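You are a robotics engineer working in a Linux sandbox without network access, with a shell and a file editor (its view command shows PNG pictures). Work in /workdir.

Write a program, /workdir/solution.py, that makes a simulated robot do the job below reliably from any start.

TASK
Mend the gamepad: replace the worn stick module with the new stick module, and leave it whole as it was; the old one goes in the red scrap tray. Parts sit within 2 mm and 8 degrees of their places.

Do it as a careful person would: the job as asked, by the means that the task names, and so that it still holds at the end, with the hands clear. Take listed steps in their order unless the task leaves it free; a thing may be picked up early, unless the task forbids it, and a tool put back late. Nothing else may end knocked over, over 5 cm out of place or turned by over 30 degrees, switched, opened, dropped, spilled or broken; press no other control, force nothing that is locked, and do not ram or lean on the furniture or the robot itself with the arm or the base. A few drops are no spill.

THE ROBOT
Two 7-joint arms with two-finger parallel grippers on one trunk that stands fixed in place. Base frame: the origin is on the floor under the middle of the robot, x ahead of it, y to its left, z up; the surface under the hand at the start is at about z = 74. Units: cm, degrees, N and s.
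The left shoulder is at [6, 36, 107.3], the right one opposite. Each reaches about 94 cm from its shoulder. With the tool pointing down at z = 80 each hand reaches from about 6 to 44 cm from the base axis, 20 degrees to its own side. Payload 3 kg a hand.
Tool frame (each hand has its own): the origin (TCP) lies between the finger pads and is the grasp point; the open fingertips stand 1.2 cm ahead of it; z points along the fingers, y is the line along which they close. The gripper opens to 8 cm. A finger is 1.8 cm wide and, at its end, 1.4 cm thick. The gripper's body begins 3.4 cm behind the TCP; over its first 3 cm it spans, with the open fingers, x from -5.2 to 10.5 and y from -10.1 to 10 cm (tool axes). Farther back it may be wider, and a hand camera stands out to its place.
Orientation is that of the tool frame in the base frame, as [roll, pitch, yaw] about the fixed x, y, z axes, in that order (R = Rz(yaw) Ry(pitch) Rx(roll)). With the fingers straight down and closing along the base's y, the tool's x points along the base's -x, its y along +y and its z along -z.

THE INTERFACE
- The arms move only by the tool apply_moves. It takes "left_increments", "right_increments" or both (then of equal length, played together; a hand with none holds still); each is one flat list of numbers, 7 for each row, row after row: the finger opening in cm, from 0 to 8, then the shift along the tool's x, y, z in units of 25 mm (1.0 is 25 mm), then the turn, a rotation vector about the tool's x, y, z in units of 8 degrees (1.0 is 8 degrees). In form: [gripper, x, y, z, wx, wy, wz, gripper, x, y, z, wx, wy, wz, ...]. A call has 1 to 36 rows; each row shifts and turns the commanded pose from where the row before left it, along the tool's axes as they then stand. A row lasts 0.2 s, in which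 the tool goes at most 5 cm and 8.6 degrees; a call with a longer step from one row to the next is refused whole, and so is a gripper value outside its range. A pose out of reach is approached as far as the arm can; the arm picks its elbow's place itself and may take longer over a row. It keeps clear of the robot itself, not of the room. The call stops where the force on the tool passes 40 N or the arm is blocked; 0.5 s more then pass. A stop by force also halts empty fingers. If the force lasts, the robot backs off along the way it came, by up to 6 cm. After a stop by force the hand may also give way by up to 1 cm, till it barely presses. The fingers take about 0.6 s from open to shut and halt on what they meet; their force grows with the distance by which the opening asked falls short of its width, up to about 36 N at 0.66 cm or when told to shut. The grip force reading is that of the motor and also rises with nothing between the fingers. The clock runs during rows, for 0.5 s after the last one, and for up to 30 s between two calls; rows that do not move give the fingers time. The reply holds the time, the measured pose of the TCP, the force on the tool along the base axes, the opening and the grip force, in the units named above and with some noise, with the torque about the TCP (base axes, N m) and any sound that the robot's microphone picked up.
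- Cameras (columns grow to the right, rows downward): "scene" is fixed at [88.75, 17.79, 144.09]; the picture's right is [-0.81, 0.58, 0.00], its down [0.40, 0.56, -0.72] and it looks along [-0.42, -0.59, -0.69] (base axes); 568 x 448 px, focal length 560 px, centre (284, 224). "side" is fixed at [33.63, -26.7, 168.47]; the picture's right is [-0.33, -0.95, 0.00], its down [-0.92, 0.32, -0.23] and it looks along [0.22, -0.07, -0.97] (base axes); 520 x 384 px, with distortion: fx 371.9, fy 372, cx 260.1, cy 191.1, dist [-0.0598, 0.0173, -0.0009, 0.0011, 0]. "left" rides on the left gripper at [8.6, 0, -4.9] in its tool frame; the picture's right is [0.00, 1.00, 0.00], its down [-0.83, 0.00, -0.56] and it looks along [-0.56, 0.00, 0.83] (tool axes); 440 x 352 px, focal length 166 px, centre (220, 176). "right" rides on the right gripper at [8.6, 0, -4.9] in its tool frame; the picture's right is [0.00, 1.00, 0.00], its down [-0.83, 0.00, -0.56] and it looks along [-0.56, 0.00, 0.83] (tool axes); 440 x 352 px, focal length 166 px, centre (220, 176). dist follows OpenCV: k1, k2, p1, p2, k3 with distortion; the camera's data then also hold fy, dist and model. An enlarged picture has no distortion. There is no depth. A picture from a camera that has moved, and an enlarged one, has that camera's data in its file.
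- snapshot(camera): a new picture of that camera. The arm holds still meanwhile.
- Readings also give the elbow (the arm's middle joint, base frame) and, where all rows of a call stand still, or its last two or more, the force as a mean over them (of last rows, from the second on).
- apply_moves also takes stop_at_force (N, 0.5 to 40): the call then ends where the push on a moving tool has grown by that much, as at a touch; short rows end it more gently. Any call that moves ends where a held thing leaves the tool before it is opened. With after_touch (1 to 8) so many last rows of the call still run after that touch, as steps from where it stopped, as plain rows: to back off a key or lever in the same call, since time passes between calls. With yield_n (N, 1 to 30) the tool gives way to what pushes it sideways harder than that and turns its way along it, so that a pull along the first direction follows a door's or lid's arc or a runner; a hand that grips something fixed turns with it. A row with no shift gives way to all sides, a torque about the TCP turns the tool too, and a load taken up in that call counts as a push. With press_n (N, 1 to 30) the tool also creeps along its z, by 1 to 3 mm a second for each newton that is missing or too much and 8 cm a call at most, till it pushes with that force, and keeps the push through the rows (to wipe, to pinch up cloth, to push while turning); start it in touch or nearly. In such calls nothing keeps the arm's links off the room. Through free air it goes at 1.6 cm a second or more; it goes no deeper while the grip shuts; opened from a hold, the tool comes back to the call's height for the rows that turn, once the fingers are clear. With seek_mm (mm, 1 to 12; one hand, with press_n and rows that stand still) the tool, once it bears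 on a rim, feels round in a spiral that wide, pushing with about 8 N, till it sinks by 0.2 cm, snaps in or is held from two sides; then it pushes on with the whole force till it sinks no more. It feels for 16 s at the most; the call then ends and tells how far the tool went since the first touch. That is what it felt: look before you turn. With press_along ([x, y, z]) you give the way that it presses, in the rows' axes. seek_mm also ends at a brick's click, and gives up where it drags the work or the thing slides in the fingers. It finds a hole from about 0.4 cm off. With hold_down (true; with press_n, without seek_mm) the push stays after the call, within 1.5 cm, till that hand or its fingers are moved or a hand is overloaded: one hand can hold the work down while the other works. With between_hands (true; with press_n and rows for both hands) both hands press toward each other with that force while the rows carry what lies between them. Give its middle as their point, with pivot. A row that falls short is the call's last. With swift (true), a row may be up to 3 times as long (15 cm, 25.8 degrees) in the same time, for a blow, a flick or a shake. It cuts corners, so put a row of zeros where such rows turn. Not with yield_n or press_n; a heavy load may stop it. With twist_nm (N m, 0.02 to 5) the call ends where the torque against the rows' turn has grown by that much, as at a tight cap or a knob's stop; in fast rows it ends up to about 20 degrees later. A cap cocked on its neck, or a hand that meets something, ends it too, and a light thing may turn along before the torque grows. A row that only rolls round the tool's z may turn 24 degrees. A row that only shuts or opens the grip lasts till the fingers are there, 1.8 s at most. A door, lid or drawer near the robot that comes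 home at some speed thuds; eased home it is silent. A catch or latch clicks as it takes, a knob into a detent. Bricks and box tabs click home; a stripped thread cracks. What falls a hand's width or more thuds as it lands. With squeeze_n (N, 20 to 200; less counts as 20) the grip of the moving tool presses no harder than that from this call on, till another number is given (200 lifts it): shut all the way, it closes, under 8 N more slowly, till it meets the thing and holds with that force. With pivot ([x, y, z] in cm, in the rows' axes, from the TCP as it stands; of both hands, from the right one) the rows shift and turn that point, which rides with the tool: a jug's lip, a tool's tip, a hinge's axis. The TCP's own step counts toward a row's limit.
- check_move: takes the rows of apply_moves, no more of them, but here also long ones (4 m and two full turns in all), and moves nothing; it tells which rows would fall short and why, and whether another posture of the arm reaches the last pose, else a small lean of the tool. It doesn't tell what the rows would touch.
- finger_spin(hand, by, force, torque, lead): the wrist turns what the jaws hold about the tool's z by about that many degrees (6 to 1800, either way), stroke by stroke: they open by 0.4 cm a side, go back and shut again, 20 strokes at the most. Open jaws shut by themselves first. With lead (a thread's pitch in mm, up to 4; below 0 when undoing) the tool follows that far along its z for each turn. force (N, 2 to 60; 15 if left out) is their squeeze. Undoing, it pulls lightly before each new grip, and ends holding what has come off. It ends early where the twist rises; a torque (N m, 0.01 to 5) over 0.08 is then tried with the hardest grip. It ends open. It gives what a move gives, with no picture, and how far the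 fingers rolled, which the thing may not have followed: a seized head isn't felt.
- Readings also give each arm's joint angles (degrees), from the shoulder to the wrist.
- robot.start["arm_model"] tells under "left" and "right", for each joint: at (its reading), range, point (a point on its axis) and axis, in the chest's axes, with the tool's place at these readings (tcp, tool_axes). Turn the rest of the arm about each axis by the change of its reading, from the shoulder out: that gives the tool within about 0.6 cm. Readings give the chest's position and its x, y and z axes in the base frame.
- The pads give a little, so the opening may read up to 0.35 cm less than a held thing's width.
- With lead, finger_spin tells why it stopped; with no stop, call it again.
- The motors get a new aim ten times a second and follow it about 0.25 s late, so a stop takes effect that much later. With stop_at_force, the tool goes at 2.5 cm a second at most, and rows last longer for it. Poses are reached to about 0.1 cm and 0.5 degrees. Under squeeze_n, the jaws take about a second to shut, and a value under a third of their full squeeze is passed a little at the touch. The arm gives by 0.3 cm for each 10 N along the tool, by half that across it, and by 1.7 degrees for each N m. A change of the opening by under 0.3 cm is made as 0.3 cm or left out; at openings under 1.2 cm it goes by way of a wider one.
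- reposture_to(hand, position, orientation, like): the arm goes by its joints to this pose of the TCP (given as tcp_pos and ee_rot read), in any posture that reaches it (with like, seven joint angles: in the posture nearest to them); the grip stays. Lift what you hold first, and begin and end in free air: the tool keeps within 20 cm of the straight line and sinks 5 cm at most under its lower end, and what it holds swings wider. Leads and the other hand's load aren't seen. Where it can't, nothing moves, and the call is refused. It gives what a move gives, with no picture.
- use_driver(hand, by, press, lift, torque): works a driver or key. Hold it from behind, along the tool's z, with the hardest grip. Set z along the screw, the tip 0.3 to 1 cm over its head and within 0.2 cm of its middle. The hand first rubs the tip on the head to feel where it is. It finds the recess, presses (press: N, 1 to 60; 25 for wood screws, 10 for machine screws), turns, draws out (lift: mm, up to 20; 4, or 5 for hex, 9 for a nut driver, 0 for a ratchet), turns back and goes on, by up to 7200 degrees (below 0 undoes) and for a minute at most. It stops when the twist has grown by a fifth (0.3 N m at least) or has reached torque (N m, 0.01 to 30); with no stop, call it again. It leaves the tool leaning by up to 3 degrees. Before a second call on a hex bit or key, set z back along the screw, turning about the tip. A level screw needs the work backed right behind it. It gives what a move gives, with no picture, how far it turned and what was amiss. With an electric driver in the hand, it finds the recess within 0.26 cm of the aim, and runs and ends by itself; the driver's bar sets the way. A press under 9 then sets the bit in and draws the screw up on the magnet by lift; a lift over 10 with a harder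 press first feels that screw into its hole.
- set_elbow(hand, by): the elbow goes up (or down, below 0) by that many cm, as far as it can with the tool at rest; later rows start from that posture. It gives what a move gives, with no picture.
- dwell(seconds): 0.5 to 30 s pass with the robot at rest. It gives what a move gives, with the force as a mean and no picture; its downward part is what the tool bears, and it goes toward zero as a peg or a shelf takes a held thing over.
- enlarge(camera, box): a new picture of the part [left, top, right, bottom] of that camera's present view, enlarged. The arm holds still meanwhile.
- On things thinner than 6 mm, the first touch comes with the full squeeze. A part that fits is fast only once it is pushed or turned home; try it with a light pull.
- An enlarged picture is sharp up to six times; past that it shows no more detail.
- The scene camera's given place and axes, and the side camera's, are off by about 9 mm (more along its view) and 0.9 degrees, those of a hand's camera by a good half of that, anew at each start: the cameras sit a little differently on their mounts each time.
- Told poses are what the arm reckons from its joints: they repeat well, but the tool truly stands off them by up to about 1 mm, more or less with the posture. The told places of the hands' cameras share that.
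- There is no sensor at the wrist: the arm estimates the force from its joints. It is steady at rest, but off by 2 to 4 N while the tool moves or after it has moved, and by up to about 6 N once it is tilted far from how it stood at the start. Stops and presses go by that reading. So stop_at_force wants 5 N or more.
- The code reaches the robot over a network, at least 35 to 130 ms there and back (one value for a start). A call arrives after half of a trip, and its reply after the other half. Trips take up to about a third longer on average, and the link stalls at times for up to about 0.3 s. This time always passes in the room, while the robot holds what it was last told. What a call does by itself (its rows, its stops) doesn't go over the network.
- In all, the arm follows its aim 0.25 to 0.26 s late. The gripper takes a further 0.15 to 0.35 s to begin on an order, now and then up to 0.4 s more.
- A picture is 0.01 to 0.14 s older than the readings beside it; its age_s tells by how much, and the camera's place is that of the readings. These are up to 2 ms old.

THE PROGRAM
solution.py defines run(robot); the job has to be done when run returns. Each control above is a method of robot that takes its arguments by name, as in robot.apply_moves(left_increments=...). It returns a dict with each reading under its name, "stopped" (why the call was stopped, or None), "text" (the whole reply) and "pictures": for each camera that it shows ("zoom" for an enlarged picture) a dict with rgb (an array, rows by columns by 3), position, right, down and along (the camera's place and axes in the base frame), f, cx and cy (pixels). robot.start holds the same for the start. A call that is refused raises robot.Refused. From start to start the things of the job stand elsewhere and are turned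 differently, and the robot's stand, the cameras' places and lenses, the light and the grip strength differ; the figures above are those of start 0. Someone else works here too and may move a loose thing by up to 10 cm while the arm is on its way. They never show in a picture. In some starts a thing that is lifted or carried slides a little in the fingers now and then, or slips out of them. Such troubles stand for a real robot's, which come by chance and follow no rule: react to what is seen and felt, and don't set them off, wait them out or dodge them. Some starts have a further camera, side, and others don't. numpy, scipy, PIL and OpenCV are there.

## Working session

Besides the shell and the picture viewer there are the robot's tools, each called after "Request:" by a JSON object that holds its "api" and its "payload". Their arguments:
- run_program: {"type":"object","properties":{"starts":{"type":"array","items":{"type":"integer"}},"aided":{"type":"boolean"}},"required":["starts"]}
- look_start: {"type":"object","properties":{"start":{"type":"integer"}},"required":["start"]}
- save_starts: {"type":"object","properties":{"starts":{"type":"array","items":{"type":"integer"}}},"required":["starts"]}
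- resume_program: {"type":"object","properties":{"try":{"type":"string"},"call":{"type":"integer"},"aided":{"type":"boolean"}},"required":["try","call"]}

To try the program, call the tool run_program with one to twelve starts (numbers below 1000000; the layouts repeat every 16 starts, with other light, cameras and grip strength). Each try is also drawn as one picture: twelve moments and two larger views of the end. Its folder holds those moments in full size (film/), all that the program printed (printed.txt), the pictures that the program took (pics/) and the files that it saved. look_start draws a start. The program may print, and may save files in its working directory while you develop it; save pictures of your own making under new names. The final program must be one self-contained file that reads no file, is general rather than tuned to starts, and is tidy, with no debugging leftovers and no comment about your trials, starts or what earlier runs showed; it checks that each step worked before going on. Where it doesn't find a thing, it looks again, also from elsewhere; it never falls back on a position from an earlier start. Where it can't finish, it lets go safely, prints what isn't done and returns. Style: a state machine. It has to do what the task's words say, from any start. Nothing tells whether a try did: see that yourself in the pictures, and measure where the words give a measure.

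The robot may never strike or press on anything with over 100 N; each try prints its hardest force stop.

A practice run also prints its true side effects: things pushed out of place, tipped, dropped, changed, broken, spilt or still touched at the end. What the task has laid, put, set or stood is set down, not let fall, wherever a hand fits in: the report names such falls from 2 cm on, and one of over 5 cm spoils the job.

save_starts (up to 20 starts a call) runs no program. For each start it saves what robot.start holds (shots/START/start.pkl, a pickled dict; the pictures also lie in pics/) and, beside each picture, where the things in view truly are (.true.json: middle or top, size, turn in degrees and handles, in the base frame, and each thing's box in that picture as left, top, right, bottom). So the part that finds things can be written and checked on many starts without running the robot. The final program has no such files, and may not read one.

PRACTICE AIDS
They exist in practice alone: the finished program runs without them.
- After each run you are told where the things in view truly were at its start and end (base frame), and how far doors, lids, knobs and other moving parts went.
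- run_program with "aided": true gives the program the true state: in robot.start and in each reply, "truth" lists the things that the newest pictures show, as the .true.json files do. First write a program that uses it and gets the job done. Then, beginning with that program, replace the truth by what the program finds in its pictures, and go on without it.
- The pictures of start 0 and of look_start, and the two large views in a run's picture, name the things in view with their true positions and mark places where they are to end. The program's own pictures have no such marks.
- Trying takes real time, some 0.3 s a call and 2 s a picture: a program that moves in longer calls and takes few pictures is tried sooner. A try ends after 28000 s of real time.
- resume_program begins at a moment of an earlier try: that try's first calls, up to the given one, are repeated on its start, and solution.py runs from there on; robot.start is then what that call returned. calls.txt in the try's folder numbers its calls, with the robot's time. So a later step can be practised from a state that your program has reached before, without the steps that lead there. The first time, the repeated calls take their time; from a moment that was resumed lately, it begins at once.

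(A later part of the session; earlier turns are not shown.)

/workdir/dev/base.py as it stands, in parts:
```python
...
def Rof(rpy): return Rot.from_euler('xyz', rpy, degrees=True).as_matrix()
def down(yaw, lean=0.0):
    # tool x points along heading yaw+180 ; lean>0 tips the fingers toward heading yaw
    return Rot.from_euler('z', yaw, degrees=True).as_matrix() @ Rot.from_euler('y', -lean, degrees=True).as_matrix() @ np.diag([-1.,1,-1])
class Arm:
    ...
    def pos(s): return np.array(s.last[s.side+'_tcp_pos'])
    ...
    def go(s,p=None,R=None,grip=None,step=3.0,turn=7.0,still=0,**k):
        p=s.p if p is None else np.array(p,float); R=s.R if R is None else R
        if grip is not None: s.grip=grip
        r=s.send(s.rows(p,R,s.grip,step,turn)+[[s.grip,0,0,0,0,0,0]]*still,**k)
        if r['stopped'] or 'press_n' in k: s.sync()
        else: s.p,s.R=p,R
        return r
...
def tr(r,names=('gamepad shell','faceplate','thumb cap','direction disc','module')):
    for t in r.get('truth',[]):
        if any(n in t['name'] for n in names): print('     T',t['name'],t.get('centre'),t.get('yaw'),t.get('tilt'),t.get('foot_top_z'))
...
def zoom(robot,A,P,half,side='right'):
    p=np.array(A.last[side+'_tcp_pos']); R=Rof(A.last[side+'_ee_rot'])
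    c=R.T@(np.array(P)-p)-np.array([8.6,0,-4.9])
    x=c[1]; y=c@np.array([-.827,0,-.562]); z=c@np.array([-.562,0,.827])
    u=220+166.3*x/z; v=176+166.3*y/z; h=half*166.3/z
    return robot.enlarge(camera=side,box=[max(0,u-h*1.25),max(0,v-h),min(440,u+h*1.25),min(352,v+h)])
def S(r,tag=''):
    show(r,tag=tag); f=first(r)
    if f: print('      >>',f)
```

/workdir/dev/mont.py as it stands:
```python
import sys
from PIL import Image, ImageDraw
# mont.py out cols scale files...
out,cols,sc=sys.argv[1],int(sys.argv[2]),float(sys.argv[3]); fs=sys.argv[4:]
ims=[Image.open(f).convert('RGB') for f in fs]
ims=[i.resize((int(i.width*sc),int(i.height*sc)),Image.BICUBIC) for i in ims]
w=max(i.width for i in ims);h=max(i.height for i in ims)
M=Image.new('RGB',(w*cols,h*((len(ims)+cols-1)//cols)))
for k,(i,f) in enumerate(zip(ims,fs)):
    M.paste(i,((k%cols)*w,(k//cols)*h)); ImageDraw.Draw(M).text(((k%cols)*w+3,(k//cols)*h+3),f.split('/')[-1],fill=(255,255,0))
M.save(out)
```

Request:
{"api": "resume_program", "payload": {"try": "004_start0", "call": 39, "aided": true}}

```text
start 0: the program ran to its end; ended at 91 s after 31 calls; force stops 0; side effects: gp shell is still touched; gp plate is still touched; picture: runs/005_start0/film.png
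truly, at the start (base frame, cm): gamepad shell middle [48.5, -26.6, 75.9], turned -104.0 degrees; stick module middle [60.9, -18.2, 76.0], turned -112.0 degrees; faceplate middle [50.5, -27.1, 76.8], turned -104.0 degrees; thumb cap middle [50.0, -25.0, 78.1], turned -104.0 degrees; thumb cap middle [49.1, -28.7, 78.1], turned -104.0 degrees; direction disc middle [52.2, -22.6, 77.7], turned -104.0 degrees; red scrap tray top [65.8, -31.8, 74.4], turned 56.0 degrees; blue plug middle [52.4, -2.4, 74.6], turned -90.0 degrees; blue plug middle [52.4, 2.4, 74.6], turned -90.0 degrees; blue lead middle [41.2, 0.0, 74.3]; orange plug middle [52.4, 8.6, 74.5], turned -90.0 degrees; orange lead middle [41.2, 11.0, 74.3]; pink parts holder middle [60.9, -18.2, 74.5], turned -112.0 degrees; orange plug middle [52.4, 13.4, 74.5], turned -90.0 degrees; green plug middle [52.7, 19.6, 74.6], turned -90.0 degrees; green lead middle [41.2, 22.0, 74.3]
truly, at the end (base frame, cm): gamepad shell middle [48.6, -26.1, 75.9], turned -105.0 degrees; stick module middle [60.9, -18.2, 76.0], turned -112.0 degrees; stick module middle [49.2, -28.2, 76.8], turned -105.0 degrees; faceplate middle [50.5, -26.5, 78.4], turned -105.0 degrees; thumb cap middle [40.9, -44.0, 74.9], turned -104.0 degrees; thumb cap middle [42.0, -40.0, 74.9], turned -104.0 degrees; direction disc middle [40.0, -48.0, 74.4], turned -104.0 degrees; worn stick module middle [50.2, -24.6, 76.8], turned -105.0 degrees; red scrap tray top [65.8, -31.8, 74.4], turned 56.0 degrees; pink parts holder middle [60.9, -18.2, 74.5], turned -112.0 degrees; red scrap tray middle [65.8, -31.8, 75.0], turned -124.0 degrees; blue plug middle [52.4, -2.4, 74.6], turned -90.0 degrees; blue lead middle [41.2, 0.0, 74.3]; blue plug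 middle [52.4, 2.4, 74.6], turned -90.0 degrees; orange plug middle [52.4, 8.6, 74.5], turned -90.0 degrees; orange lead middle [41.2, 11.0, 74.3]
8.7, -26.1, 75.9] -105.0 0 [74.0, 77.8]
     T faceplate [50.5, -26.6, 76.9] -105.0 0 [76.2, 77.5]
 78.9 [50.58, -26.53, 77.85] [-179.6, 0.3, -104.8] F [4.0, -2.0, -0.4] w 5.36 36.7 None []
 78.9 [47.34, -19.57, 77.51] [179.6, 17.9, 75.0] F [-3.7, 6.5, 14.8] w 0.0 17.5 None []
     T gamepad shell [48.6, -26.1, 75.9] -105.0 0 [74.0, 77.8]
     T faceplate [50.5, -26.6, 77.0] -105.0 0 [76.4, 77.7]
 80.3 [50.56, -26.54, 77.93] [-179.7, 0.3, -104.8] F [4.6, -2.2, -2.7] w 5.36 35.8 None []
 80.3 [47.34, -19.58, 77.51] [179.6, 17.9, 75.0] F [-3.8, 6.5, 15.0] w 0.0 17.4 None []
     T gamepad shell [48.6, -26.1, 75.9] -105.0 0 [74.0, 77.8]
     T faceplate [50.5, -26.6, 77.1] -105.0 0 [76.4, 77.8]
 81.9 [50.52, -26.53, 78.01] [-179.7, 0.2, -105.1] F [4.2, -1.4, -3.0] w 5.36 36.0 None []
 81.9 [47.34, -19.58, 77.51] [179.6, 17.9, 75.0] F [-3.8, 6.4, 15.0] w 0.0 17.4 None []
     T gamepad shell [48.6, -26.1, 75.9] -105.0 0 [74.0, 77.8]
     T faceplate [50.5, -26.6, 77.2] -106.0 0 [76.5, 77.9]
 83.3 [50.55, -26.5, 78.1] [-179.8, 0.1, -105.2] F [4.1, -2.9, -2.9] w 5.36 36.4 None []
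 83.3 [47.34, -19.58, 77.51] [179.6, 17.9, 75.0] F [-3.8, 6.6, 15.0] w 0.0 17.2 None []
     T gamepad shell [48.6, -26.1, 75.9] -105.0 0 [74.0, 77.8]
     T faceplate [50.5, -26.6, 77.3] -106.0 0 [76.6, 77.9]
 84.8 [50.55, -26.52, 78.2] [-179.8, 0.2, -105.0] F [2.4, -1.4, -2.1] w 5.36 35.5 None []
 84.8 [47.34, -19.58, 77.51] [179.6, 17.9, 75.0] F [-3.7, 6.5, 14.7] w 0.0 17.2 None []
     T gamepad shell [48.6, -26.1, 75.9] -105.0 0 [74.0, 77.8]
     T faceplate [50.5, -26.6, 77.4] -105.0 0 [76.7, 78.0]
 86.6 [50.56, -26.5, 78.43] [-179.7, 0.3, -105.0] F [1.9, -1.3, -1.7] w 5.36 36.0 None []
 86.6 [47.34, -19.58, 77.51] [179.6, 17.9, 75.0] F [-3.7, 6.6, 14.8] w 0.0 18.0 None []
     T gamepad shell [48.6, -26.1, 75.9] -105.0 0 [74.0, 77.8]
     T faceplate [50.5, -26.6, 77.6] -105.0 0 [76.9, 78.3]
 88.4 [50.57, -26.51, 78.66] [-180.0, 0.3, -104.8] F [1.8, -1.7, -0.4] w 5.36 36.3 None []
 88.4 [47.34, -19.58, 77.51] [179.6, 17.9, 75.0] F [-3.8, 6.6, 14.8] w 0.0 16.9 None []
     T gamepad shell [48.6, -26.1, 75.9] -105.0 0 [74.0, 77.8]
     T faceplate [50.5, -26.6, 77.8] -105.0 0 [77.2, 78.5]
 90.6 [50.48, -26.46, 79.19] [180.0, 0.4, -104.7] F [1.4, 0.0, 1.5] w 5.36 35.7 None []
 90.6 [47.34, -19.58, 77.51] [179.6, 17.9, 75.0] F [-3.6, 6.5, 14.6] w 0.0 17.6 None []
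     T gamepad shell [48.6, -26.1, 75.9] -105.0 0 [74.0, 77.8]
     T faceplate [50.5, -26.5, 78.4] -105.0 0 [77.7, 79.0]
```

```bash
cd /workdir; grep -v '  T ' runs/005_start0/printed.txt | cut -c1-200 | grep -v -e joint -e elbow -e chest | head -48; P=runs/005_start0/pics; ls $P/*.png | tr '\n' ' '; python3 dev/mont.py /tmp/a.png 2 1.3 $(ls $P/*zoom.png | tail -1) $(ls $P/*scene.png | tail -10 | head -1) $(ls $P/*side.png | tail -1) $(ls $P/*scene.png | tail -1)
```

```text
 66.1 [48.09, -16.5, 88.02] [179.8, 18.1, 74.9] F [-0.3, -0.1, -1.2] w 0.0 17.9 None []
 67.5 [47.31, -19.51, 78.53] [179.9, 18.0, 75.0] F [0.3, 0.5, 0.6] w 0.0 17.5 None []
 69.3 [47.29, -19.49, 77.51] [179.9, 18.0, 75.0] F [0.9, 0.1, 1.8] w 0.0 17.4 stopped in row 6 (left hand): the force on the tool changed by as much as was asked; the commanded pose now lies on the ro
clock: 69.3
left_tcp_pos: [47.29, -19.49, 77.51]
left_ee_rot: [179.9, 18.0, 75.0]
left_force: [0.9, 0.1, 1.8]
left_ft_torque: [0.04, 0.26, -0.03]
left_width: 0.0
left_finger_force: 17.4
right_tcp_pos: [50.01, -28.45, 90.02]
right_ee_rot: [-180.0, 0.3, -104.6]
right_force: [-0.6, -0.3, -2.1]
right_ft_torque: [-0.05, -0.12, 0.09]
right_width: 7.41
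right_finger_force: 0.1
stopped in row 6 (left hand): the force on the tool changed by as much as was asked; the commanded pose now lies on the row's line, as far along as the tool got
 71.2 [47.35, -19.55, 77.51] [179.6, 17.9, 75.0] F [-3.2, 6.1, 14.1] w 0.0 17.6 None []
clock: 71.2
left_tcp_pos: [47.35, -19.55, 77.51]
left_ee_rot: [179.6, 17.9, 75.0]
left_force: [-3.2, 6.1, 14.1]
left_mean force: [-2.96, 5.94, 13.23]
left_still pressing with: 15
left_ft_torque: [0.17, 0.17, 0.06]
left_width: 0.0
left_finger_force: 17.6
right_tcp_pos: [49.99, -28.44, 90.04]
right_ee_rot: [-180.0, 0.3, -104.6]
right_force: [-0.6, -0.3, -2.1]
right_mean force: [-0.6, -0.22, -2.06]
right_ft_torque: [-0.06, -0.11, 0.1]
right_width: 7.41
right_finger_force: 0.0
every row is in reach
 73.9 [50.56, -26.48, 77.63] [-180.0, 0.3, -104.6] F [0.3, 0.2, 1.3] w 7.41 0.0 None []
 75.9 [50.58, -26.53, 77.68] [-179.7, 0.4, -104.8] F [2.5, -2.6, 1.5] w 5.36 35.5 None []
      >> ['heard: pop']
 77.3 [50.55, -26.52, 77.68] [-179.7, 0.3, -104.8] F [3.4, -2.6, 0.5] w 5.36 36.0 None []
 77.3 [47.34, -19.57, 77.51] [179.6, 17.9, 75.0] F [-3.8, 6.5, 14.9] w 0.0 17.6 None []
 78.9 [50.58, -26.53, 77.85] [-179.6, 0.3, -104.8] F [4.0, -2.0, -0.4] w 5.36 36.7 None []
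 78.9 [47.34, -19.57, 77.51] [179.6, 17.9, 75.0] F [-3.7, 6.5, 14.8] w 0.0 17.5 None []
 80.3 [50.56, -26.54, 77.93] [-179.7, 0.3, -104.8] F [4.6, -2.2, -2.7] w 5.36 35.8 None []
 80.3 [47.34, -19.58, 77.51] [179.6, 17.9, 75.0] F [-3.8, 6.5, 15.0] w 0.0 17.4 None []
 81.9 [50.52, -26.53, 78.01] [-179.7, 0.2, -105.1] F [4.2, -1.4, -3.0] w 5.36 36.0 None []
 81.9 [47.34, -19.58, 77.51] [179.6, 17.9, 75.0] F [-3.8, 6.4, 15.0] w 0.0 17.4 None []
 83.3 [50.55, -26.5, 78.1] [-179.8, 0.1, -105.2] F [4.1, -2.9, -2.9] w 5.36 36.4 None []
 83.3 [47.34, -19.58, 77.51] [179.6, 17.9, 75.0] F [-3.8, 6.6, 15.0] w 0.0 17.2 None []
runs/005_start0/pics/051_scene.png runs/005_start0/pics/055_zoom.png runs/005_start0/pics/060_scene.png runs/005_start0/pics/063_scene.png runs/005_start0/pics/064_side.png runs/005_start0/pics/067_scene.png runs/005_start0/pics/069_scene.png runs/005_start0/pics/071_scene.png runs/005_start0/pics/073_scene.png runs/005_start0/pics/075_scene.png runs/005_start0/pics/077_scene.png runs/005_start0/pics/079_scene.png runs/005_start0/pics/081_scene.png runs/005_start0/pics/083_scene.png 
```

View /tmp/a.png

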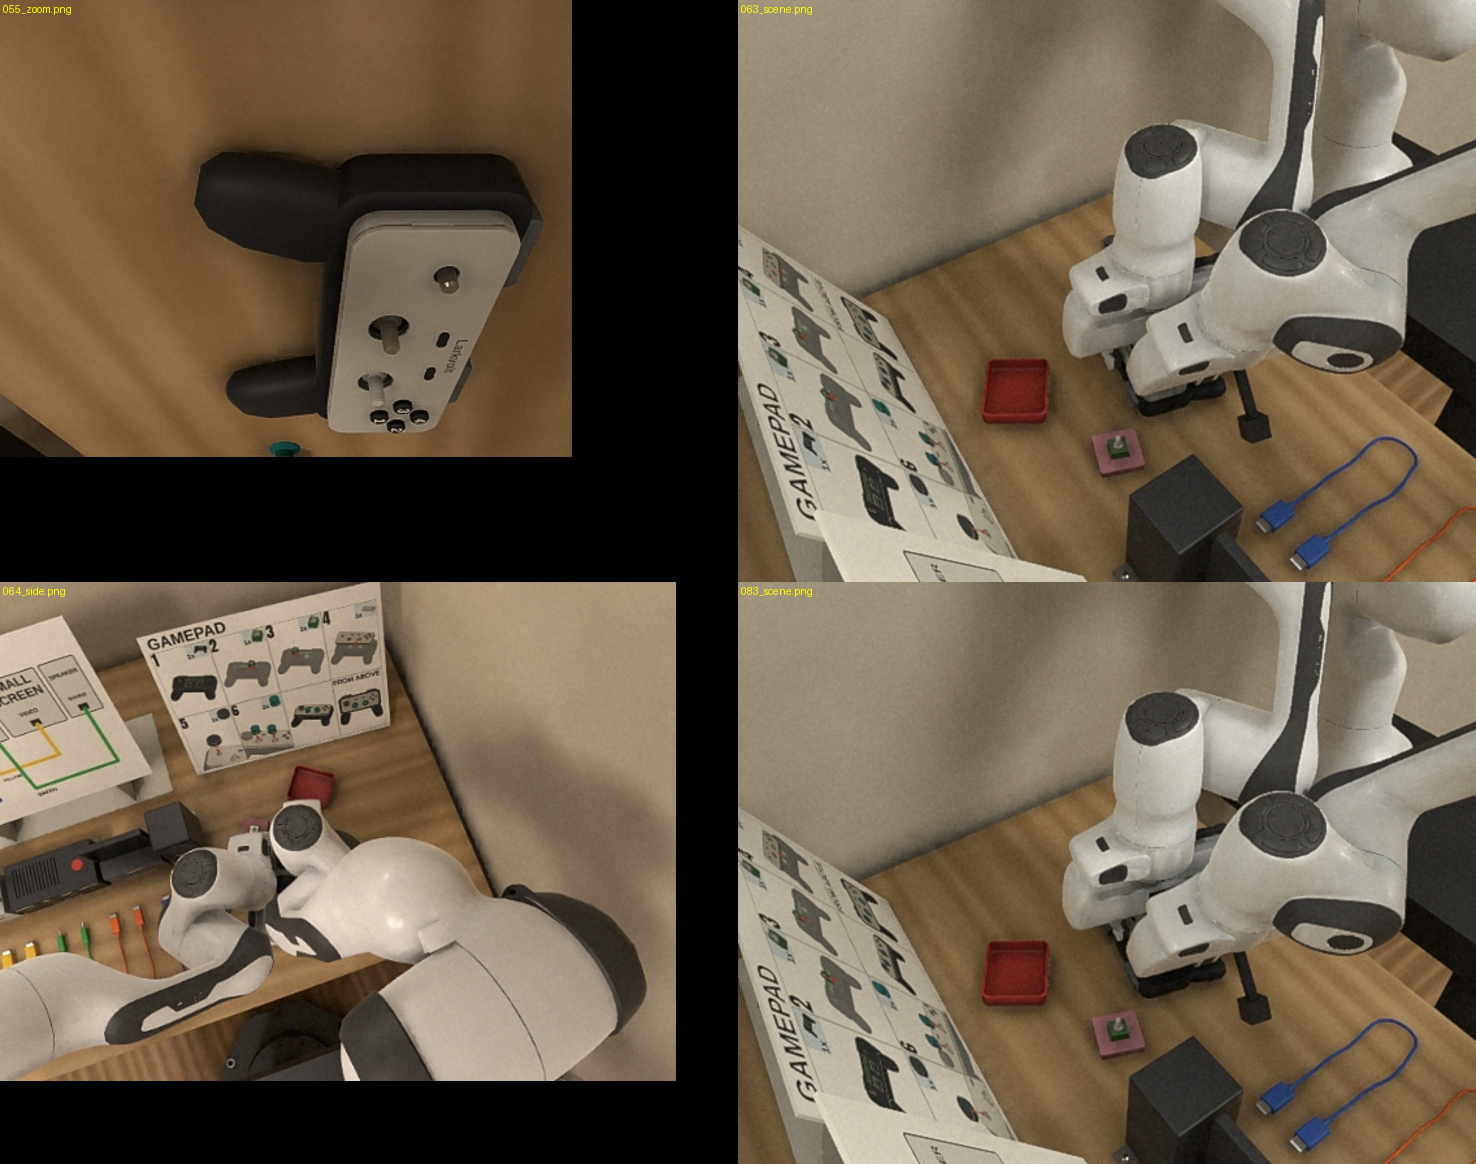

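```bash
cd /workdir; cat dev/base.py > solution.py; cat >> solution.py <<'E'
def run(robot):
    A=Arm(robot,'right'); L=Arm(robot,'left'); A.grip=0; L.grip=0
    yaw=-105; U=np.array([np.cos(np.radians(yaw)),np.sin(np.radians(yaw)),0]); V=np.array([-U[1],U[0],0]); Z=np.array([0,0,1.])
    O=np.array([50.53,-26.55,0])
    A.go(O+Z*83,down(75),step=1)
    # underside
    L.go(L.p+Z*6-U*6)
    A.go(O+Z*90+U*3)
    A.go(O+Z*95+U*3,Rot.from_rotvec(np.radians(-45)*V*-1).as_matrix()@down(75))
    robot.snapshot(camera='left')
    r=robot.snapshot(camera='scene'); tr(r)
    zoom(robot,L,A.p,7,'left')
    A.go(O+Z*90+U*3,down(75))
    zoom(robot,L,O+Z*76,6,'left')
    dest=np.array([54,-44,0.])
    A.go(dest+Z*82); A.go(dest+Z*76.5,step=1.5)
    S(A.go(dest+Z*74.8,step=0.2,stop_at_force=5),'set')
    S(A.go(grip=7.4,still=3))
    A.go(dest+Z*84); tr(zoom(robot,A,dest+Z*75,8))
    L.go(L.p+Z*10-U*10)
    A.go(O+Z*84-U*3,grip=8); zoom(robot,A,O+Z*76,7);zoom(robot,A,O+Z*77-0.9*V,3.5)
    tr(robot.enlarge(camera='scene',box=[265,225,385,320]))
    A.go(O+Z*84+V*3,down(-15)); zoom(robot,A,O+Z*76,6);zoom(robot,A,O+Z*77-0.9*V,3)
    c=O-1.9*U-0.9*V
    A.go(c+Z*84,down(75),grip=4)
    S(A.go(c+Z*77.6,step=1.5,still=1))
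    zoom(robot,A,c+Z*77,2.5)
    S(A.go(grip=0,still=3,squeeze_n=30))
    zoom(robot,A,c+Z*77,2.5)
    for dz in (0.1,0.2,0.3,0.5,0.8,1.5):
        r=A.go(c+Z*(77.6+dz),step=0.1,still=3); S(r)
        tr(robot.snapshot(camera='scene'),('shell','worn'))
E
```

```text
(no output)
```

Request:
{"api": "resume_program", "payload": {"try": "005_start0", "call": 70, "aided": true}}

```text
start 0: the program crashed; ended at 96 s after 7 calls; force stops 0; side effects: gp plate is still touched; picture: runs/006_start0/film.png
truly, at the start (base frame, cm): gamepad shell middle [48.5, -26.6, 75.9], turned -104.0 degrees; stick module middle [60.9, -18.2, 76.0], turned -112.0 degrees; faceplate middle [50.5, -27.1, 76.8], turned -104.0 degrees; thumb cap middle [50.0, -25.0, 78.1], turned -104.0 degrees; thumb cap middle [49.1, -28.7, 78.1], turned -104.0 degrees; direction disc middle [52.2, -22.6, 77.7], turned -104.0 degrees; red scrap tray top [65.8, -31.8, 74.4], turned 56.0 degrees; blue plug middle [52.4, -2.4, 74.6], turned -90.0 degrees; blue plug middle [52.4, 2.4, 74.6], turned -90.0 degrees; blue lead middle [41.2, 0.0, 74.3]; orange plug middle [52.4, 8.6, 74.5], turned -90.0 degrees; orange lead middle [41.2, 11.0, 74.3]; pink parts holder middle [60.9, -18.2, 74.5], turned -112.0 degrees; orange plug middle [52.4, 13.4, 74.5], turned -90.0 degrees; green plug middle [52.7, 19.6, 74.6], turned -90.0 degrees; green lead middle [41.2, 22.0, 74.3]
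truly, at the end (base frame, cm): gamepad shell middle [48.7, -26.2, 75.9], turned -105.0 degrees; stick module middle [60.9, -18.2, 76.0], turned -112.0 degrees; stick module middle [49.2, -28.3, 76.8], turned -105.0 degrees; faceplate middle [49.9, -28.9, 94.2], turned -105.0 degrees; thumb cap middle [40.9, -44.0, 74.9], turned -104.0 degrees; thumb cap middle [42.0, -40.0, 74.9], turned -104.0 degrees; direction disc middle [40.0, -48.0, 74.4], turned -104.0 degrees; worn stick module middle [50.2, -24.6, 76.8], turned -105.0 degrees; red scrap tray top [65.8, -31.8, 74.4], turned 56.0 degrees; blue plug middle [52.4, -2.4, 74.6], turned -90.0 degrees; pink parts holder middle [60.9, -18.2, 74.5], turned -112.0 degrees; blue lead middle [41.2, 0.0, 74.3]; blue plug middle [52.4, 2.4, 74.6], turned -90.0 degrees; red scrap tray middle [65.8, -31.8, 75.0], turned -124.0 degrees; orange lead middle [41.2, 11.0, 74.3]; orange plug middle [52.4, 13.4, 74.5], turned -90.0 degrees
     T gamepad shell [48.7, -26.2, 75.9] -105.0 0 [74.0, 77.8]
     T stick module [60.9, -18.2, 76.0] -112.0 0 [74.6, 77.4]
     T stick module [49.2, -28.3, 76.8] -105.0 0 [75.4, 78.2]
     T faceplate [49.9, -28.9, 94.2] -105.0 24 [90.8, 97.7]
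     T thumb cap [40.9, -44.0, 74.9] -104.0 0 [74.0, 75.7]
     T thumb cap [42.0, -40.0, 74.9] -104.0 0 [74.0, 75.7]
     T direction disc [40.0, -48.0, 74.4] -104.0 0 [74.0, 74.9]
     T worn stick module [50.2, -24.6, 76.8] -105.0 0 [75.4, 78.2]
Traceback (most recent call last):
  File "solution.py", line 65, in run
    zoom(robot,L,A.p,7,'left')
    ~~~~^^^^^^^^^^^^^^^^^^^^^^
  File "solution.py", line 50, in zoom
    return robot.enlarge(camera=side,box=[max(0,u-h*1.25),max(0,v-h),min(440,u+h*1.25),min(352,v+h)])
           ~~~~~~~~~~~~~^^^^^^^^^^^^^^^^^^^^^^^^^^^^^^^^^^^^^^^^^^^^^^^^^^^^^^^^^^^^^^^^^^^^^^^^^^^^^
Refused: 379.3894598695106 is not a number from 0 to 352
```

```bash
cd /workdir; python3 - <<'E'
s=open('solution.py').read()
a=s.index("    # underside"); b=s.index("    dest=np")
s=s[:a]+'''    L.go(L.p+Z*3-U*1)
    L.go(L.p+Z*17-U*22)
    A.go(O+Z*92)
    S(A.go(O+Z*100+V*5,Rot.from_rotvec(np.radians(80)*U).as_matrix()@down(75)))
    r=robot.snapshot(camera='scene'); tr(r)
    p=r['pictures']['scene']; d=A.pos-p['position']; u=p['cx']+p['f']*(d@p['right'])/(d@p['along']); v=p['cy']+p['f']*(d@p['down'])/(d@p['along'])
    robot.enlarge(camera='scene',box=[u-75,max(0,v-60),u+75,v+60])
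    A.go(O+Z*90+U*3,down(75))
'''+s[b:]
s=s.replace("    L.go(L.p+Z*10-U*10)\n","")
open('solution.py','w').write(s)
E
```

```text
(no output)
```

Request:
{"api": "resume_program", "payload": {"try": "005_start0", "call": 70, "aided": true}}

```text
start 0: the program ran to its end; ended at 134 s after 38 calls; force stops 0; side effects: gp module worn is still touched; picture: runs/007_start0/film.png
truly, at the start (base frame, cm): gamepad shell middle [48.5, -26.6, 75.9], turned -104.0 degrees; stick module middle [60.9, -18.2, 76.0], turned -112.0 degrees; faceplate middle [50.5, -27.1, 76.8], turned -104.0 degrees; thumb cap middle [50.0, -25.0, 78.1], turned -104.0 degrees; thumb cap middle [49.1, -28.7, 78.1], turned -104.0 degrees; direction disc middle [52.2, -22.6, 77.7], turned -104.0 degrees; red scrap tray top [65.8, -31.8, 74.4], turned 56.0 degrees; blue plug middle [52.4, -2.4, 74.6], turned -90.0 degrees; blue plug middle [52.4, 2.4, 74.6], turned -90.0 degrees; blue lead middle [41.2, 0.0, 74.3]; orange plug middle [52.4, 8.6, 74.5], turned -90.0 degrees; orange lead middle [41.2, 11.0, 74.3]; pink parts holder middle [60.9, -18.2, 74.5], turned -112.0 degrees; orange plug middle [52.4, 13.4, 74.5], turned -90.0 degrees; green plug middle [52.7, 19.6, 74.6], turned -90.0 degrees; green lead middle [41.2, 22.0, 74.3]
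truly, at the end (base frame, cm): gamepad shell middle [48.6, -26.2, 75.9], turned -105.0 degrees; stick module middle [60.9, -18.2, 76.0], turned -112.0 degrees; stick module middle [49.1, -28.3, 76.8], turned -105.0 degrees; faceplate middle [54.1, -44.1, 74.6], turned -105.0 degrees; direction disc middle [40.0, -48.0, 74.4], turned -104.0 degrees; worn stick module middle [50.1, -24.6, 78.3], turned -105.0 degrees; red scrap tray top [65.8, -31.8, 74.4], turned 56.0 degrees; pink parts holder middle [60.9, -18.2, 74.5], turned -112.0 degrees; red scrap tray middle [65.8, -31.8, 75.0], turned -124.0 degrees; blue plug middle [52.4, 2.4, 74.6], turned -90.0 degrees; blue plug middle [52.4, -2.4, 74.6], turned -90.0 degrees; orange plug middle [52.4, 8.6, 74.5], turned -90.0 degrees; orange plug middle [52.4, 13.4, 74.5], turned -90.0 degrees; blue lead middle [41.2, 0.0, 74.3]; orange lead middle [41.2, 11.0, 74.3]; green plug middle [52.7, 19.6, 74.6], turned -90.0 degrees
 got"]
 109.8 [54.06, -44.0, 75.53] [-179.9, -0.1, -104.8] F [0.4, 0.8, -0.9] w 7.45 0.1 None []
     T gamepad shell [48.7, -26.2, 75.9] -105.0 0 [74.0, 77.8]
     T stick module [60.9, -18.2, 76.0] -112.0 0 [74.6, 77.4]
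     T stick module [49.2, -28.3, 76.8] -105.0 0 [75.4, 78.2]
     T faceplate [54.1, -44.1, 74.6] -105.0 0 [74.0, 75.3]
     T thumb cap [40.9, -44.0, 74.9] -104.0 0 [74.0, 75.7]
     T thumb cap [42.0, -40.0, 74.9] -104.0 0 [74.0, 75.7]
     T worn stick module [50.2, -24.6, 76.8] -105.0 0 [75.4, 78.2]
     T gamepad shell [48.7, -26.2, 75.9] -105.0 0 [74.0, 77.8]
     T stick module [60.9, -18.2, 76.0] -112.0 0 [74.6, 77.4]
     T stick module [49.2, -28.3, 76.8] -105.0 0 [75.4, 78.2]
     T faceplate [54.1, -44.1, 74.6] -105.0 0 [74.0, 75.3]
     T thumb cap [40.9, -44.0, 74.9] -104.0 0 [74.0, 75.7]
     T thumb cap [42.0, -40.0, 74.9] -104.0 0 [74.0, 75.7]
     T worn stick module [50.2, -24.6, 76.8] -105.0 0 [75.4, 78.2]
 121.3 [50.23, -24.45, 77.47] [179.8, -0.7, -105.2] F [-2.2, -1.8, 1.2] w 4.0 0.0 None []
 123.5 [50.21, -24.44, 77.47] [179.8, -0.7, -105.2] F [-2.9, -0.7, -0.1] w 1.89 27.7 None []
      >> ['heard: pop']
 124.9 [50.22, -24.45, 77.6] [179.8, -0.7, -105.3] F [-2.6, -1.0, 1.4] w 1.89 27.7 None []
     T gamepad shell [48.6, -26.2, 75.9] -105.0 0 [74.0, 77.8]
     T worn stick module [50.1, -24.6, 76.9] -105.0 0 [75.5, 78.3]
 126.5 [50.21, -24.45, 77.69] [179.8, -0.7, -105.3] F [-1.9, -0.8, -0.8] w 1.89 27.4 None []
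     T gamepad shell [48.6, -26.2, 75.9] -105.0 0 [74.0, 77.8]
     T worn stick module [50.1, -24.6, 77.0] -105.0 0 [75.6, 78.4]
 127.9 [50.22, -24.46, 77.81] [179.8, -0.7, -105.3] F [-1.6, -0.6, -0.4] w 1.89 27.3 None []
     T gamepad shell [48.6, -26.2, 75.9] -105.0 0 [74.0, 77.8]
     T worn stick module [50.1, -24.6, 77.1] -105.0 0 [75.7, 78.5]
 129.7 [50.19, -24.43, 78.02] [179.8, -0.7, -105.3] F [-1.4, -0.7, -0.5] w 1.89 27.9 None []
     T gamepad shell [48.6, -26.2, 75.9] -105.0 0 [74.0, 77.8]
     T worn stick module [50.1, -24.6, 77.3] -105.0 0 [75.9, 78.7]
 131.5 [50.2, -24.44, 78.25] [179.8, -0.7, -105.3] F [-1.3, -0.6, -1.3] w 1.89 27.4 None []
     T gamepad shell [48.6, -26.2, 75.9] -105.0 0 [74.0, 77.8]
     T worn stick module [50.1, -24.6, 77.6] -105.0 0 [76.2, 79.0]
 134.3 [50.23, -24.42, 79.01] [179.8, -0.7, -105.2] F [-2.1, 0.1, -1.2] w 1.89 28.0 None []
     T gamepad shell [48.6, -26.2, 75.9] -105.0 0 [74.0, 77.8]
     T worn stick module [50.1, -24.6, 78.3] -105.0 0 [76.9, 79.7]
```

```bash
cd /workdir; grep -v '  T ' runs/007_start0/printed.txt | cut -c1-130 | head -5; cat runs/007_start0/calls.txt | tail -38| tr '\n' ';'; P=runs/007_start0/pics; python3 dev/mont.py /tmp/a.png 3 1.2 $(ls $P/*zoom.png)
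```

```text
 99.7 [55.42, -27.81, 99.88] [-99.9, 0.1, -105.0] F [-1.0, 2.7, -2.1] w 5.36 35.8 None []
set 108.0 [54.11, -44.05, 75.55] [-179.7, 0.3, -104.7] F [0.2, 1.4, -0.9] w 5.36 36.5 stopped in row 8 (right hand): the force on 
      >> ["stopped in row 8 (right hand): the force on the tool changed by as much as was asked; the commanded pose now lies on th
 109.8 [54.06, -44.0, 75.53] [-179.9, -0.1, -104.8] F [0.4, 0.8, -0.9] w 7.45 0.1 None []
 121.3 [50.23, -24.45, 77.47] [179.8, -0.7, -105.2] F [-2.2, -1.8, 1.2] w 4.0 0.0 None []
71 92.0 s apply_moves;72 93.0 s apply_moves;73 95.5 s apply_moves;74 96.7 s apply_moves;75 99.7 s apply_moves;76 99.7 s snapshot;77 99.8 s enlarge;78 102.8 s apply_moves;79 104.5 s apply_moves;80 105.9 s apply_moves;81 108.0 s apply_moves;82 109.8 s apply_moves;83 110.9 s apply_moves;84 111.0 s enlarge;85 113.0 s apply_moves;86 113.0 s enlarge;87 113.0 s enlarge;88 113.1 s enlarge;89 116.3 s apply_moves;90 116.3 s enlarge;91 116.4 s enlarge;92 119.5 s apply_moves;93 121.3 s apply_moves;94 121.3 s enlarge;95 123.5 s apply_moves;96 123.5 s enlarge;97 124.9 s apply_moves;98 124.9 s snapshot;99 126.5 s apply_moves;100 126.5 s snapshot;101 127.9 s apply_moves;102 128.0 s snapshot;103 129.7 s apply_moves;104 129.8 s snapshot;105 131.5 s apply_moves;106 131.6 s snapshot;107 134.3 s apply_moves;108 134.4 s snapshot;
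```

View /tmp/a.png

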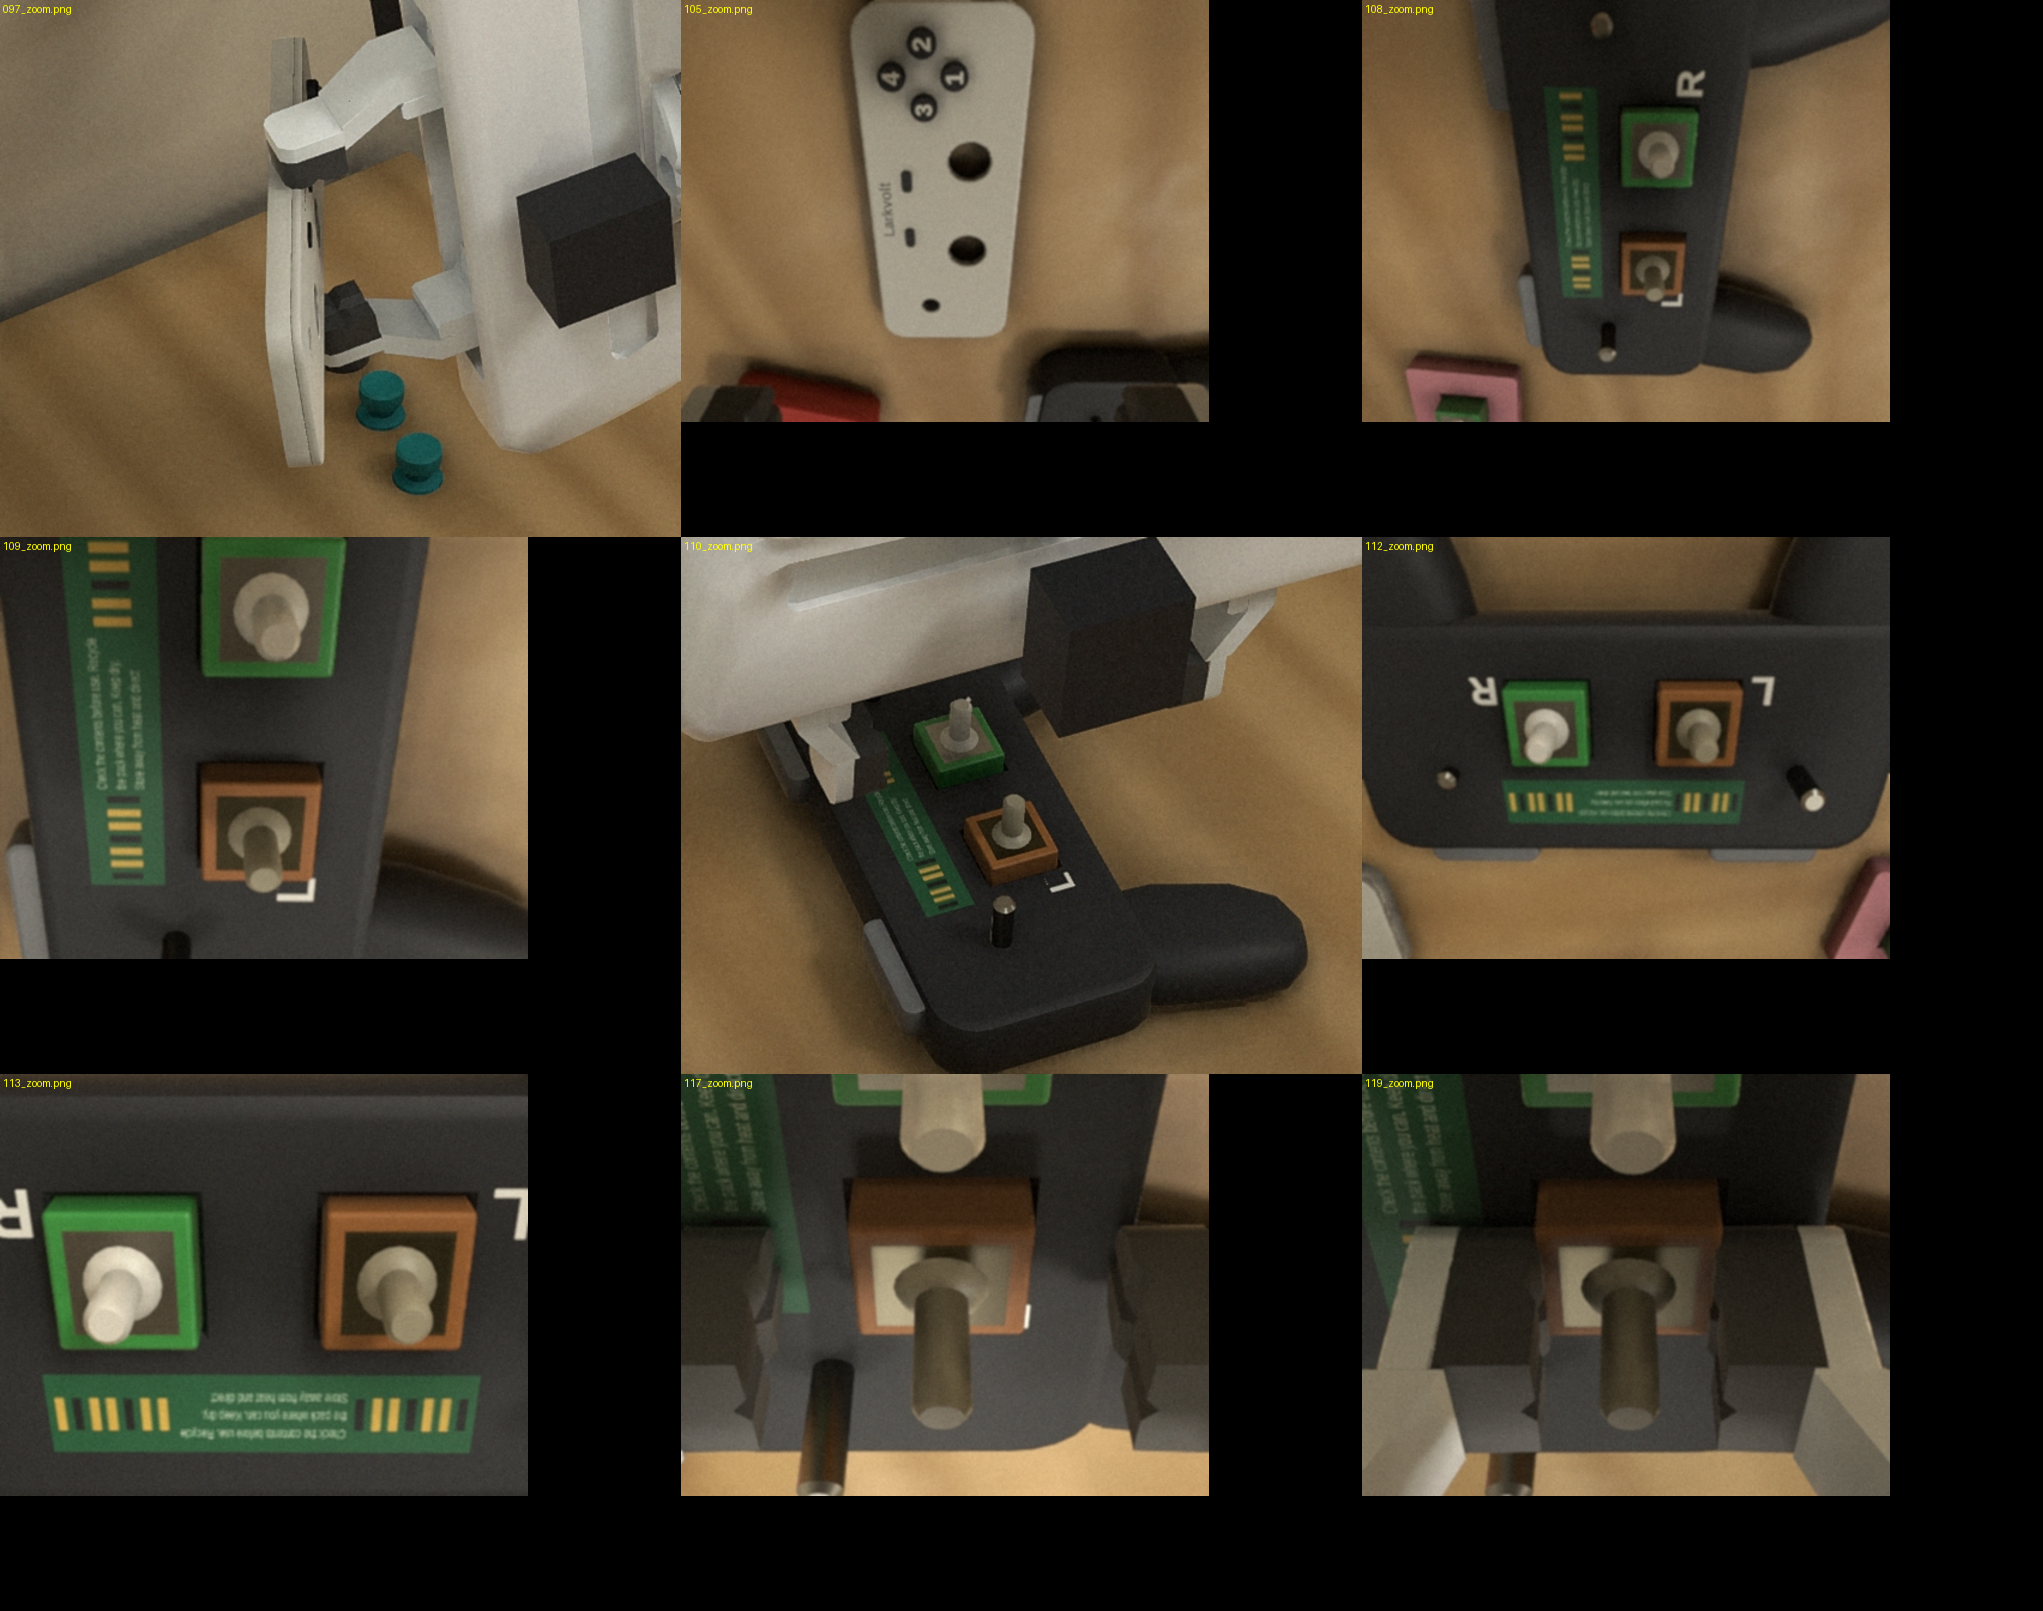

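```bash
cd /workdir; cat dev/base.py > solution.py; cat >> solution.py <<'E'
def run(robot):
    A=Arm(robot,'right'); A.grip=7.4
    def pad():
        r=robot.snapshot(camera='side'); tr(r,('shell','plate'))
        t=[t for t in r['truth'] if t['name']=='faceplate'][0]
        yaw=t['yaw']; U=np.array([np.cos(np.radians(yaw)),np.sin(np.radians(yaw)),0]); V=np.array([-U[1],U[0],0])
        O=np.array(t['centre']); O[2]=0
        return O,U,V,yaw
    Z=np.array([0,0,1.])
    O,U,V,yaw=pad()
    R=down(yaw+180)
    print('--- A: hard squeeze, lift 0.6')
    S(A.go(O+Z*77.6,R,step=1.5,still=1))
    r=A.go(grip=0,still=3,squeeze_n=200); S(r)
    if 'pop' in r['text']: return
    r=A.go(O+Z*78.2,step=0.2,still=3); S(r); pad()
    if 'pop' in r['text']: return
    print('--- C: roll so that the grips bear on the table')
    for a in (2,4,6,8,10,12):
        r=A.go(R=Rot.from_rotvec(np.radians(a)*U).as_matrix()@R,turn=1,still=3); S(r); print(r['right_ft_torque']); pad()
        if 'pop' in r['text']: return
E
```

```text
(no output)
```

Request:
{"api": "resume_program", "payload": {"try": "004_start0", "call": 39, "aided": true}}

```text
start 0: the program ran to its end; ended at 77 s after 17 calls; force stops 0; side effects: gp plate is still touched; picture: runs/008_start0/film.png
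truly, at the start (base frame, cm): gamepad shell middle [48.5, -26.6, 75.9], turned -104.0 degrees; stick module middle [60.9, -18.2, 76.0], turned -112.0 degrees; faceplate middle [50.5, -27.1, 76.8], turned -104.0 degrees; thumb cap middle [50.0, -25.0, 78.1], turned -104.0 degrees; thumb cap middle [49.1, -28.7, 78.1], turned -104.0 degrees; direction disc middle [52.2, -22.6, 77.7], turned -104.0 degrees; red scrap tray top [65.8, -31.8, 74.4], turned 56.0 degrees; blue plug middle [52.4, -2.4, 74.6], turned -90.0 degrees; blue plug middle [52.4, 2.4, 74.6], turned -90.0 degrees; blue lead middle [41.2, 0.0, 74.3]; orange plug middle [52.4, 8.6, 74.5], turned -90.0 degrees; orange lead middle [41.2, 11.0, 74.3]; pink parts holder middle [60.9, -18.2, 74.5], turned -112.0 degrees; orange plug middle [52.4, 13.4, 74.5], turned -90.0 degrees; green plug middle [52.7, 19.6, 74.6], turned -90.0 degrees; green lead middle [41.2, 22.0, 74.3]
truly, at the end (base frame, cm): gamepad shell middle [48.7, -26.0, 76.7], turned -105.0 degrees; stick module middle [60.9, -18.2, 76.0], turned -112.0 degrees; stick module middle [49.1, -28.1, 77.8], turned -105.0 degrees; faceplate middle [50.5, -26.5, 77.9], turned -105.0 degrees; thumb cap middle [40.9, -44.0, 74.9], turned -104.0 degrees; thumb cap middle [42.0, -40.0, 74.9], turned -104.0 degrees; direction disc middle [40.0, -48.0, 74.4], turned -104.0 degrees; worn stick module middle [50.1, -24.4, 77.7], turned -105.0 degrees; red scrap tray top [65.8, -31.8, 74.4], turned 56.0 degrees; pink parts holder middle [60.9, -18.2, 74.5], turned -112.0 degrees; red scrap tray middle [65.8, -31.8, 75.0], turned -124.0 degrees; blue plug middle [52.4, -2.4, 74.6], turned -90.0 degrees; blue lead middle [41.2, 0.0, 74.3]; blue plug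 middle [52.4, 2.4, 74.6], turned -90.0 degrees; orange plug middle [52.4, 8.6, 74.5], turned -90.0 degrees; orange lead middle [41.2, 11.0, 74.3]
     T gamepad shell [48.7, -26.0, 75.9] -105.0 0 [74.0, 77.8]
     T faceplate [50.6, -26.5, 76.8] -105.0 0 [76.2, 77.5]
--- A: hard squeeze, lift 0.6
 62.8 [50.63, -26.51, 77.61] [180.0, 0.2, -104.6] F [-1.5, -0.6, -1.7] w 7.41 0.1 None []
 64.6 [50.58, -26.46, 77.61] [-179.6, 0.1, -104.6] F [-0.5, -0.7, -0.7] w 5.36 35.9 None []
 66.5 [50.57, -26.47, 78.17] [-179.6, 0.1, -104.6] F [1.0, -0.6, -3.7] w 5.36 36.1 None []
     T gamepad shell [48.6, -26.0, 76.5] -105.0 0 [74.6, 78.4]
     T faceplate [50.6, -26.6, 77.4] -105.0 0 [76.8, 78.1]
--- C: roll so that the grips bear on the table
 68.2 [50.55, -26.5, 78.23] [-178.0, 0.4, -104.6] F [0.1, -1.1, -2.9] w 5.36 36.2 None []
[0.08, -0.01, 0.15]
     T gamepad shell [48.7, -26.1, 76.5] -105.0 2 [74.3, 78.6]
     T faceplate [50.6, -26.6, 77.5] -105.0 2 [76.7, 78.2]
 70.0 [50.57, -26.49, 78.19] [-175.9, 0.2, -104.7] F [-1.9, 0.1, -1.3] w 5.36 36.2 None []
[-0.09, -0.19, 0.22]
     T gamepad shell [48.7, -26.1, 76.3] -105.0 4 [74.1, 78.6]
     T faceplate [50.6, -26.6, 77.4] -105.0 4 [76.6, 78.3]
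 71.8 [50.56, -26.48, 78.28] [-174.1, 0.1, -104.7] F [-2.2, 1.2, 2.3] w 5.36 35.4 None []
[-0.32, 0.02, 0.02]
     T gamepad shell [48.8, -26.1, 76.4] -105.0 5 [73.9, 78.8]
     T faceplate [50.6, -26.6, 77.5] -105.0 5 [76.6, 78.4]
 73.4 [50.5, -26.48, 78.43] [-172.9, 0.0, -104.8] F [-4.0, 1.0, 6.1] w 5.36 36.2 None []
[0.0, 0.42, 0.06]
     T gamepad shell [48.8, -26.1, 76.5] -105.0 7 [73.9, 79.1]
     T faceplate [50.6, -26.6, 77.7] -105.0 7 [76.7, 78.6]
 75.2 [50.42, -26.43, 78.57] [-171.2, 0.0, -104.8] F [-5.2, 0.9, 9.4] w 5.36 36.2 None []
[0.03, 0.82, 0.09]
     T gamepad shell [48.7, -26.0, 76.6] -105.0 8 [73.9, 79.3]
     T faceplate [50.5, -26.5, 77.8] -105.0 8 [76.8, 78.9]
 77.0 [50.39, -26.4, 78.62] [-169.3, 0.0, -104.8] F [-6.3, 1.6, 11.2] w 5.36 35.7 None []
[0.05, 0.92, 0.06]
     T gamepad shell [48.7, -26.0, 76.7] -105.0 9 [73.8, 79.5]
     T faceplate [50.5, -26.5, 77.9] -105.0 9 [76.8, 79.0]
```

```bash
cd /workdir; cat >> dev/base.py <<'E'
def heard(r): return [l for l in r['text'].split('\n') if l.startswith('heard')]
def Q(r,tag=''):
    print(tag, r['right_tcp_pos'], r['right_ee_rot'], 'F',r['right_force'], 'w',r['right_width'], 'STOP' if r['stopped'] else '', heard(r))
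def exact(A,p,R=None,n=3):
    R=A.R if R is None else R
    p=np.array(p,float); A.go(p,R,step=1.0,still=1)
    for i in range(n):
        e=p-A.pos; Rm=Rof(A.last['right_ee_rot'])
        if np.linalg.norm(e)<0.02 and np.linalg.norm(Rot.from_matrix(R@Rm.T).as_rotvec())<0.003: break
        A.go(A.p+e,R@Rm.T@A.R,still=1)
    return A.last
def tolerance(robot,A,zseat,zup,offs,name):
    Z=np.array([0,0,1.])
    c=A.pos.copy(); c[2]=0; R0=A.R.copy()
    for dx,dy in offs:
        q=c+R0@[dx,dy,0]
        print('--- offset',dx,dy)
        Q(exact(A,q+Z*zup,R0),'above')
        r=A.go(A.p+Z*(zseat-0.4-zup),step=0.15,stop_at_force=8); Q(r,'touch')
        r=A.go(still=6,press_n=18); Q(r,'press')
        tr(robot.snapshot(camera='side'),('shell',name))
        low=r['right_tcp_pos'][2]
        r=A.go(A.p+Z*(zup-low),step=0.2); Q(r,'lift')
        tr(robot.snapshot(camera='side'),('shell',name))
        if low<zseat+0.15: c=A.pos.copy(); c[2]=0
E
cat dev/base.py > solution.py; cat >> solution.py <<'E'
def run(robot):
    A=Arm(robot,'right'); A.grip=0
    tolerance(robot,A,77.47,78.6,[(0,0),(0.05,0),(-0.1,0),(0,0.1),(0.15,0),(0,-0.15),(-0.2,0)],'worn')
E
```

```text
(no output)
```

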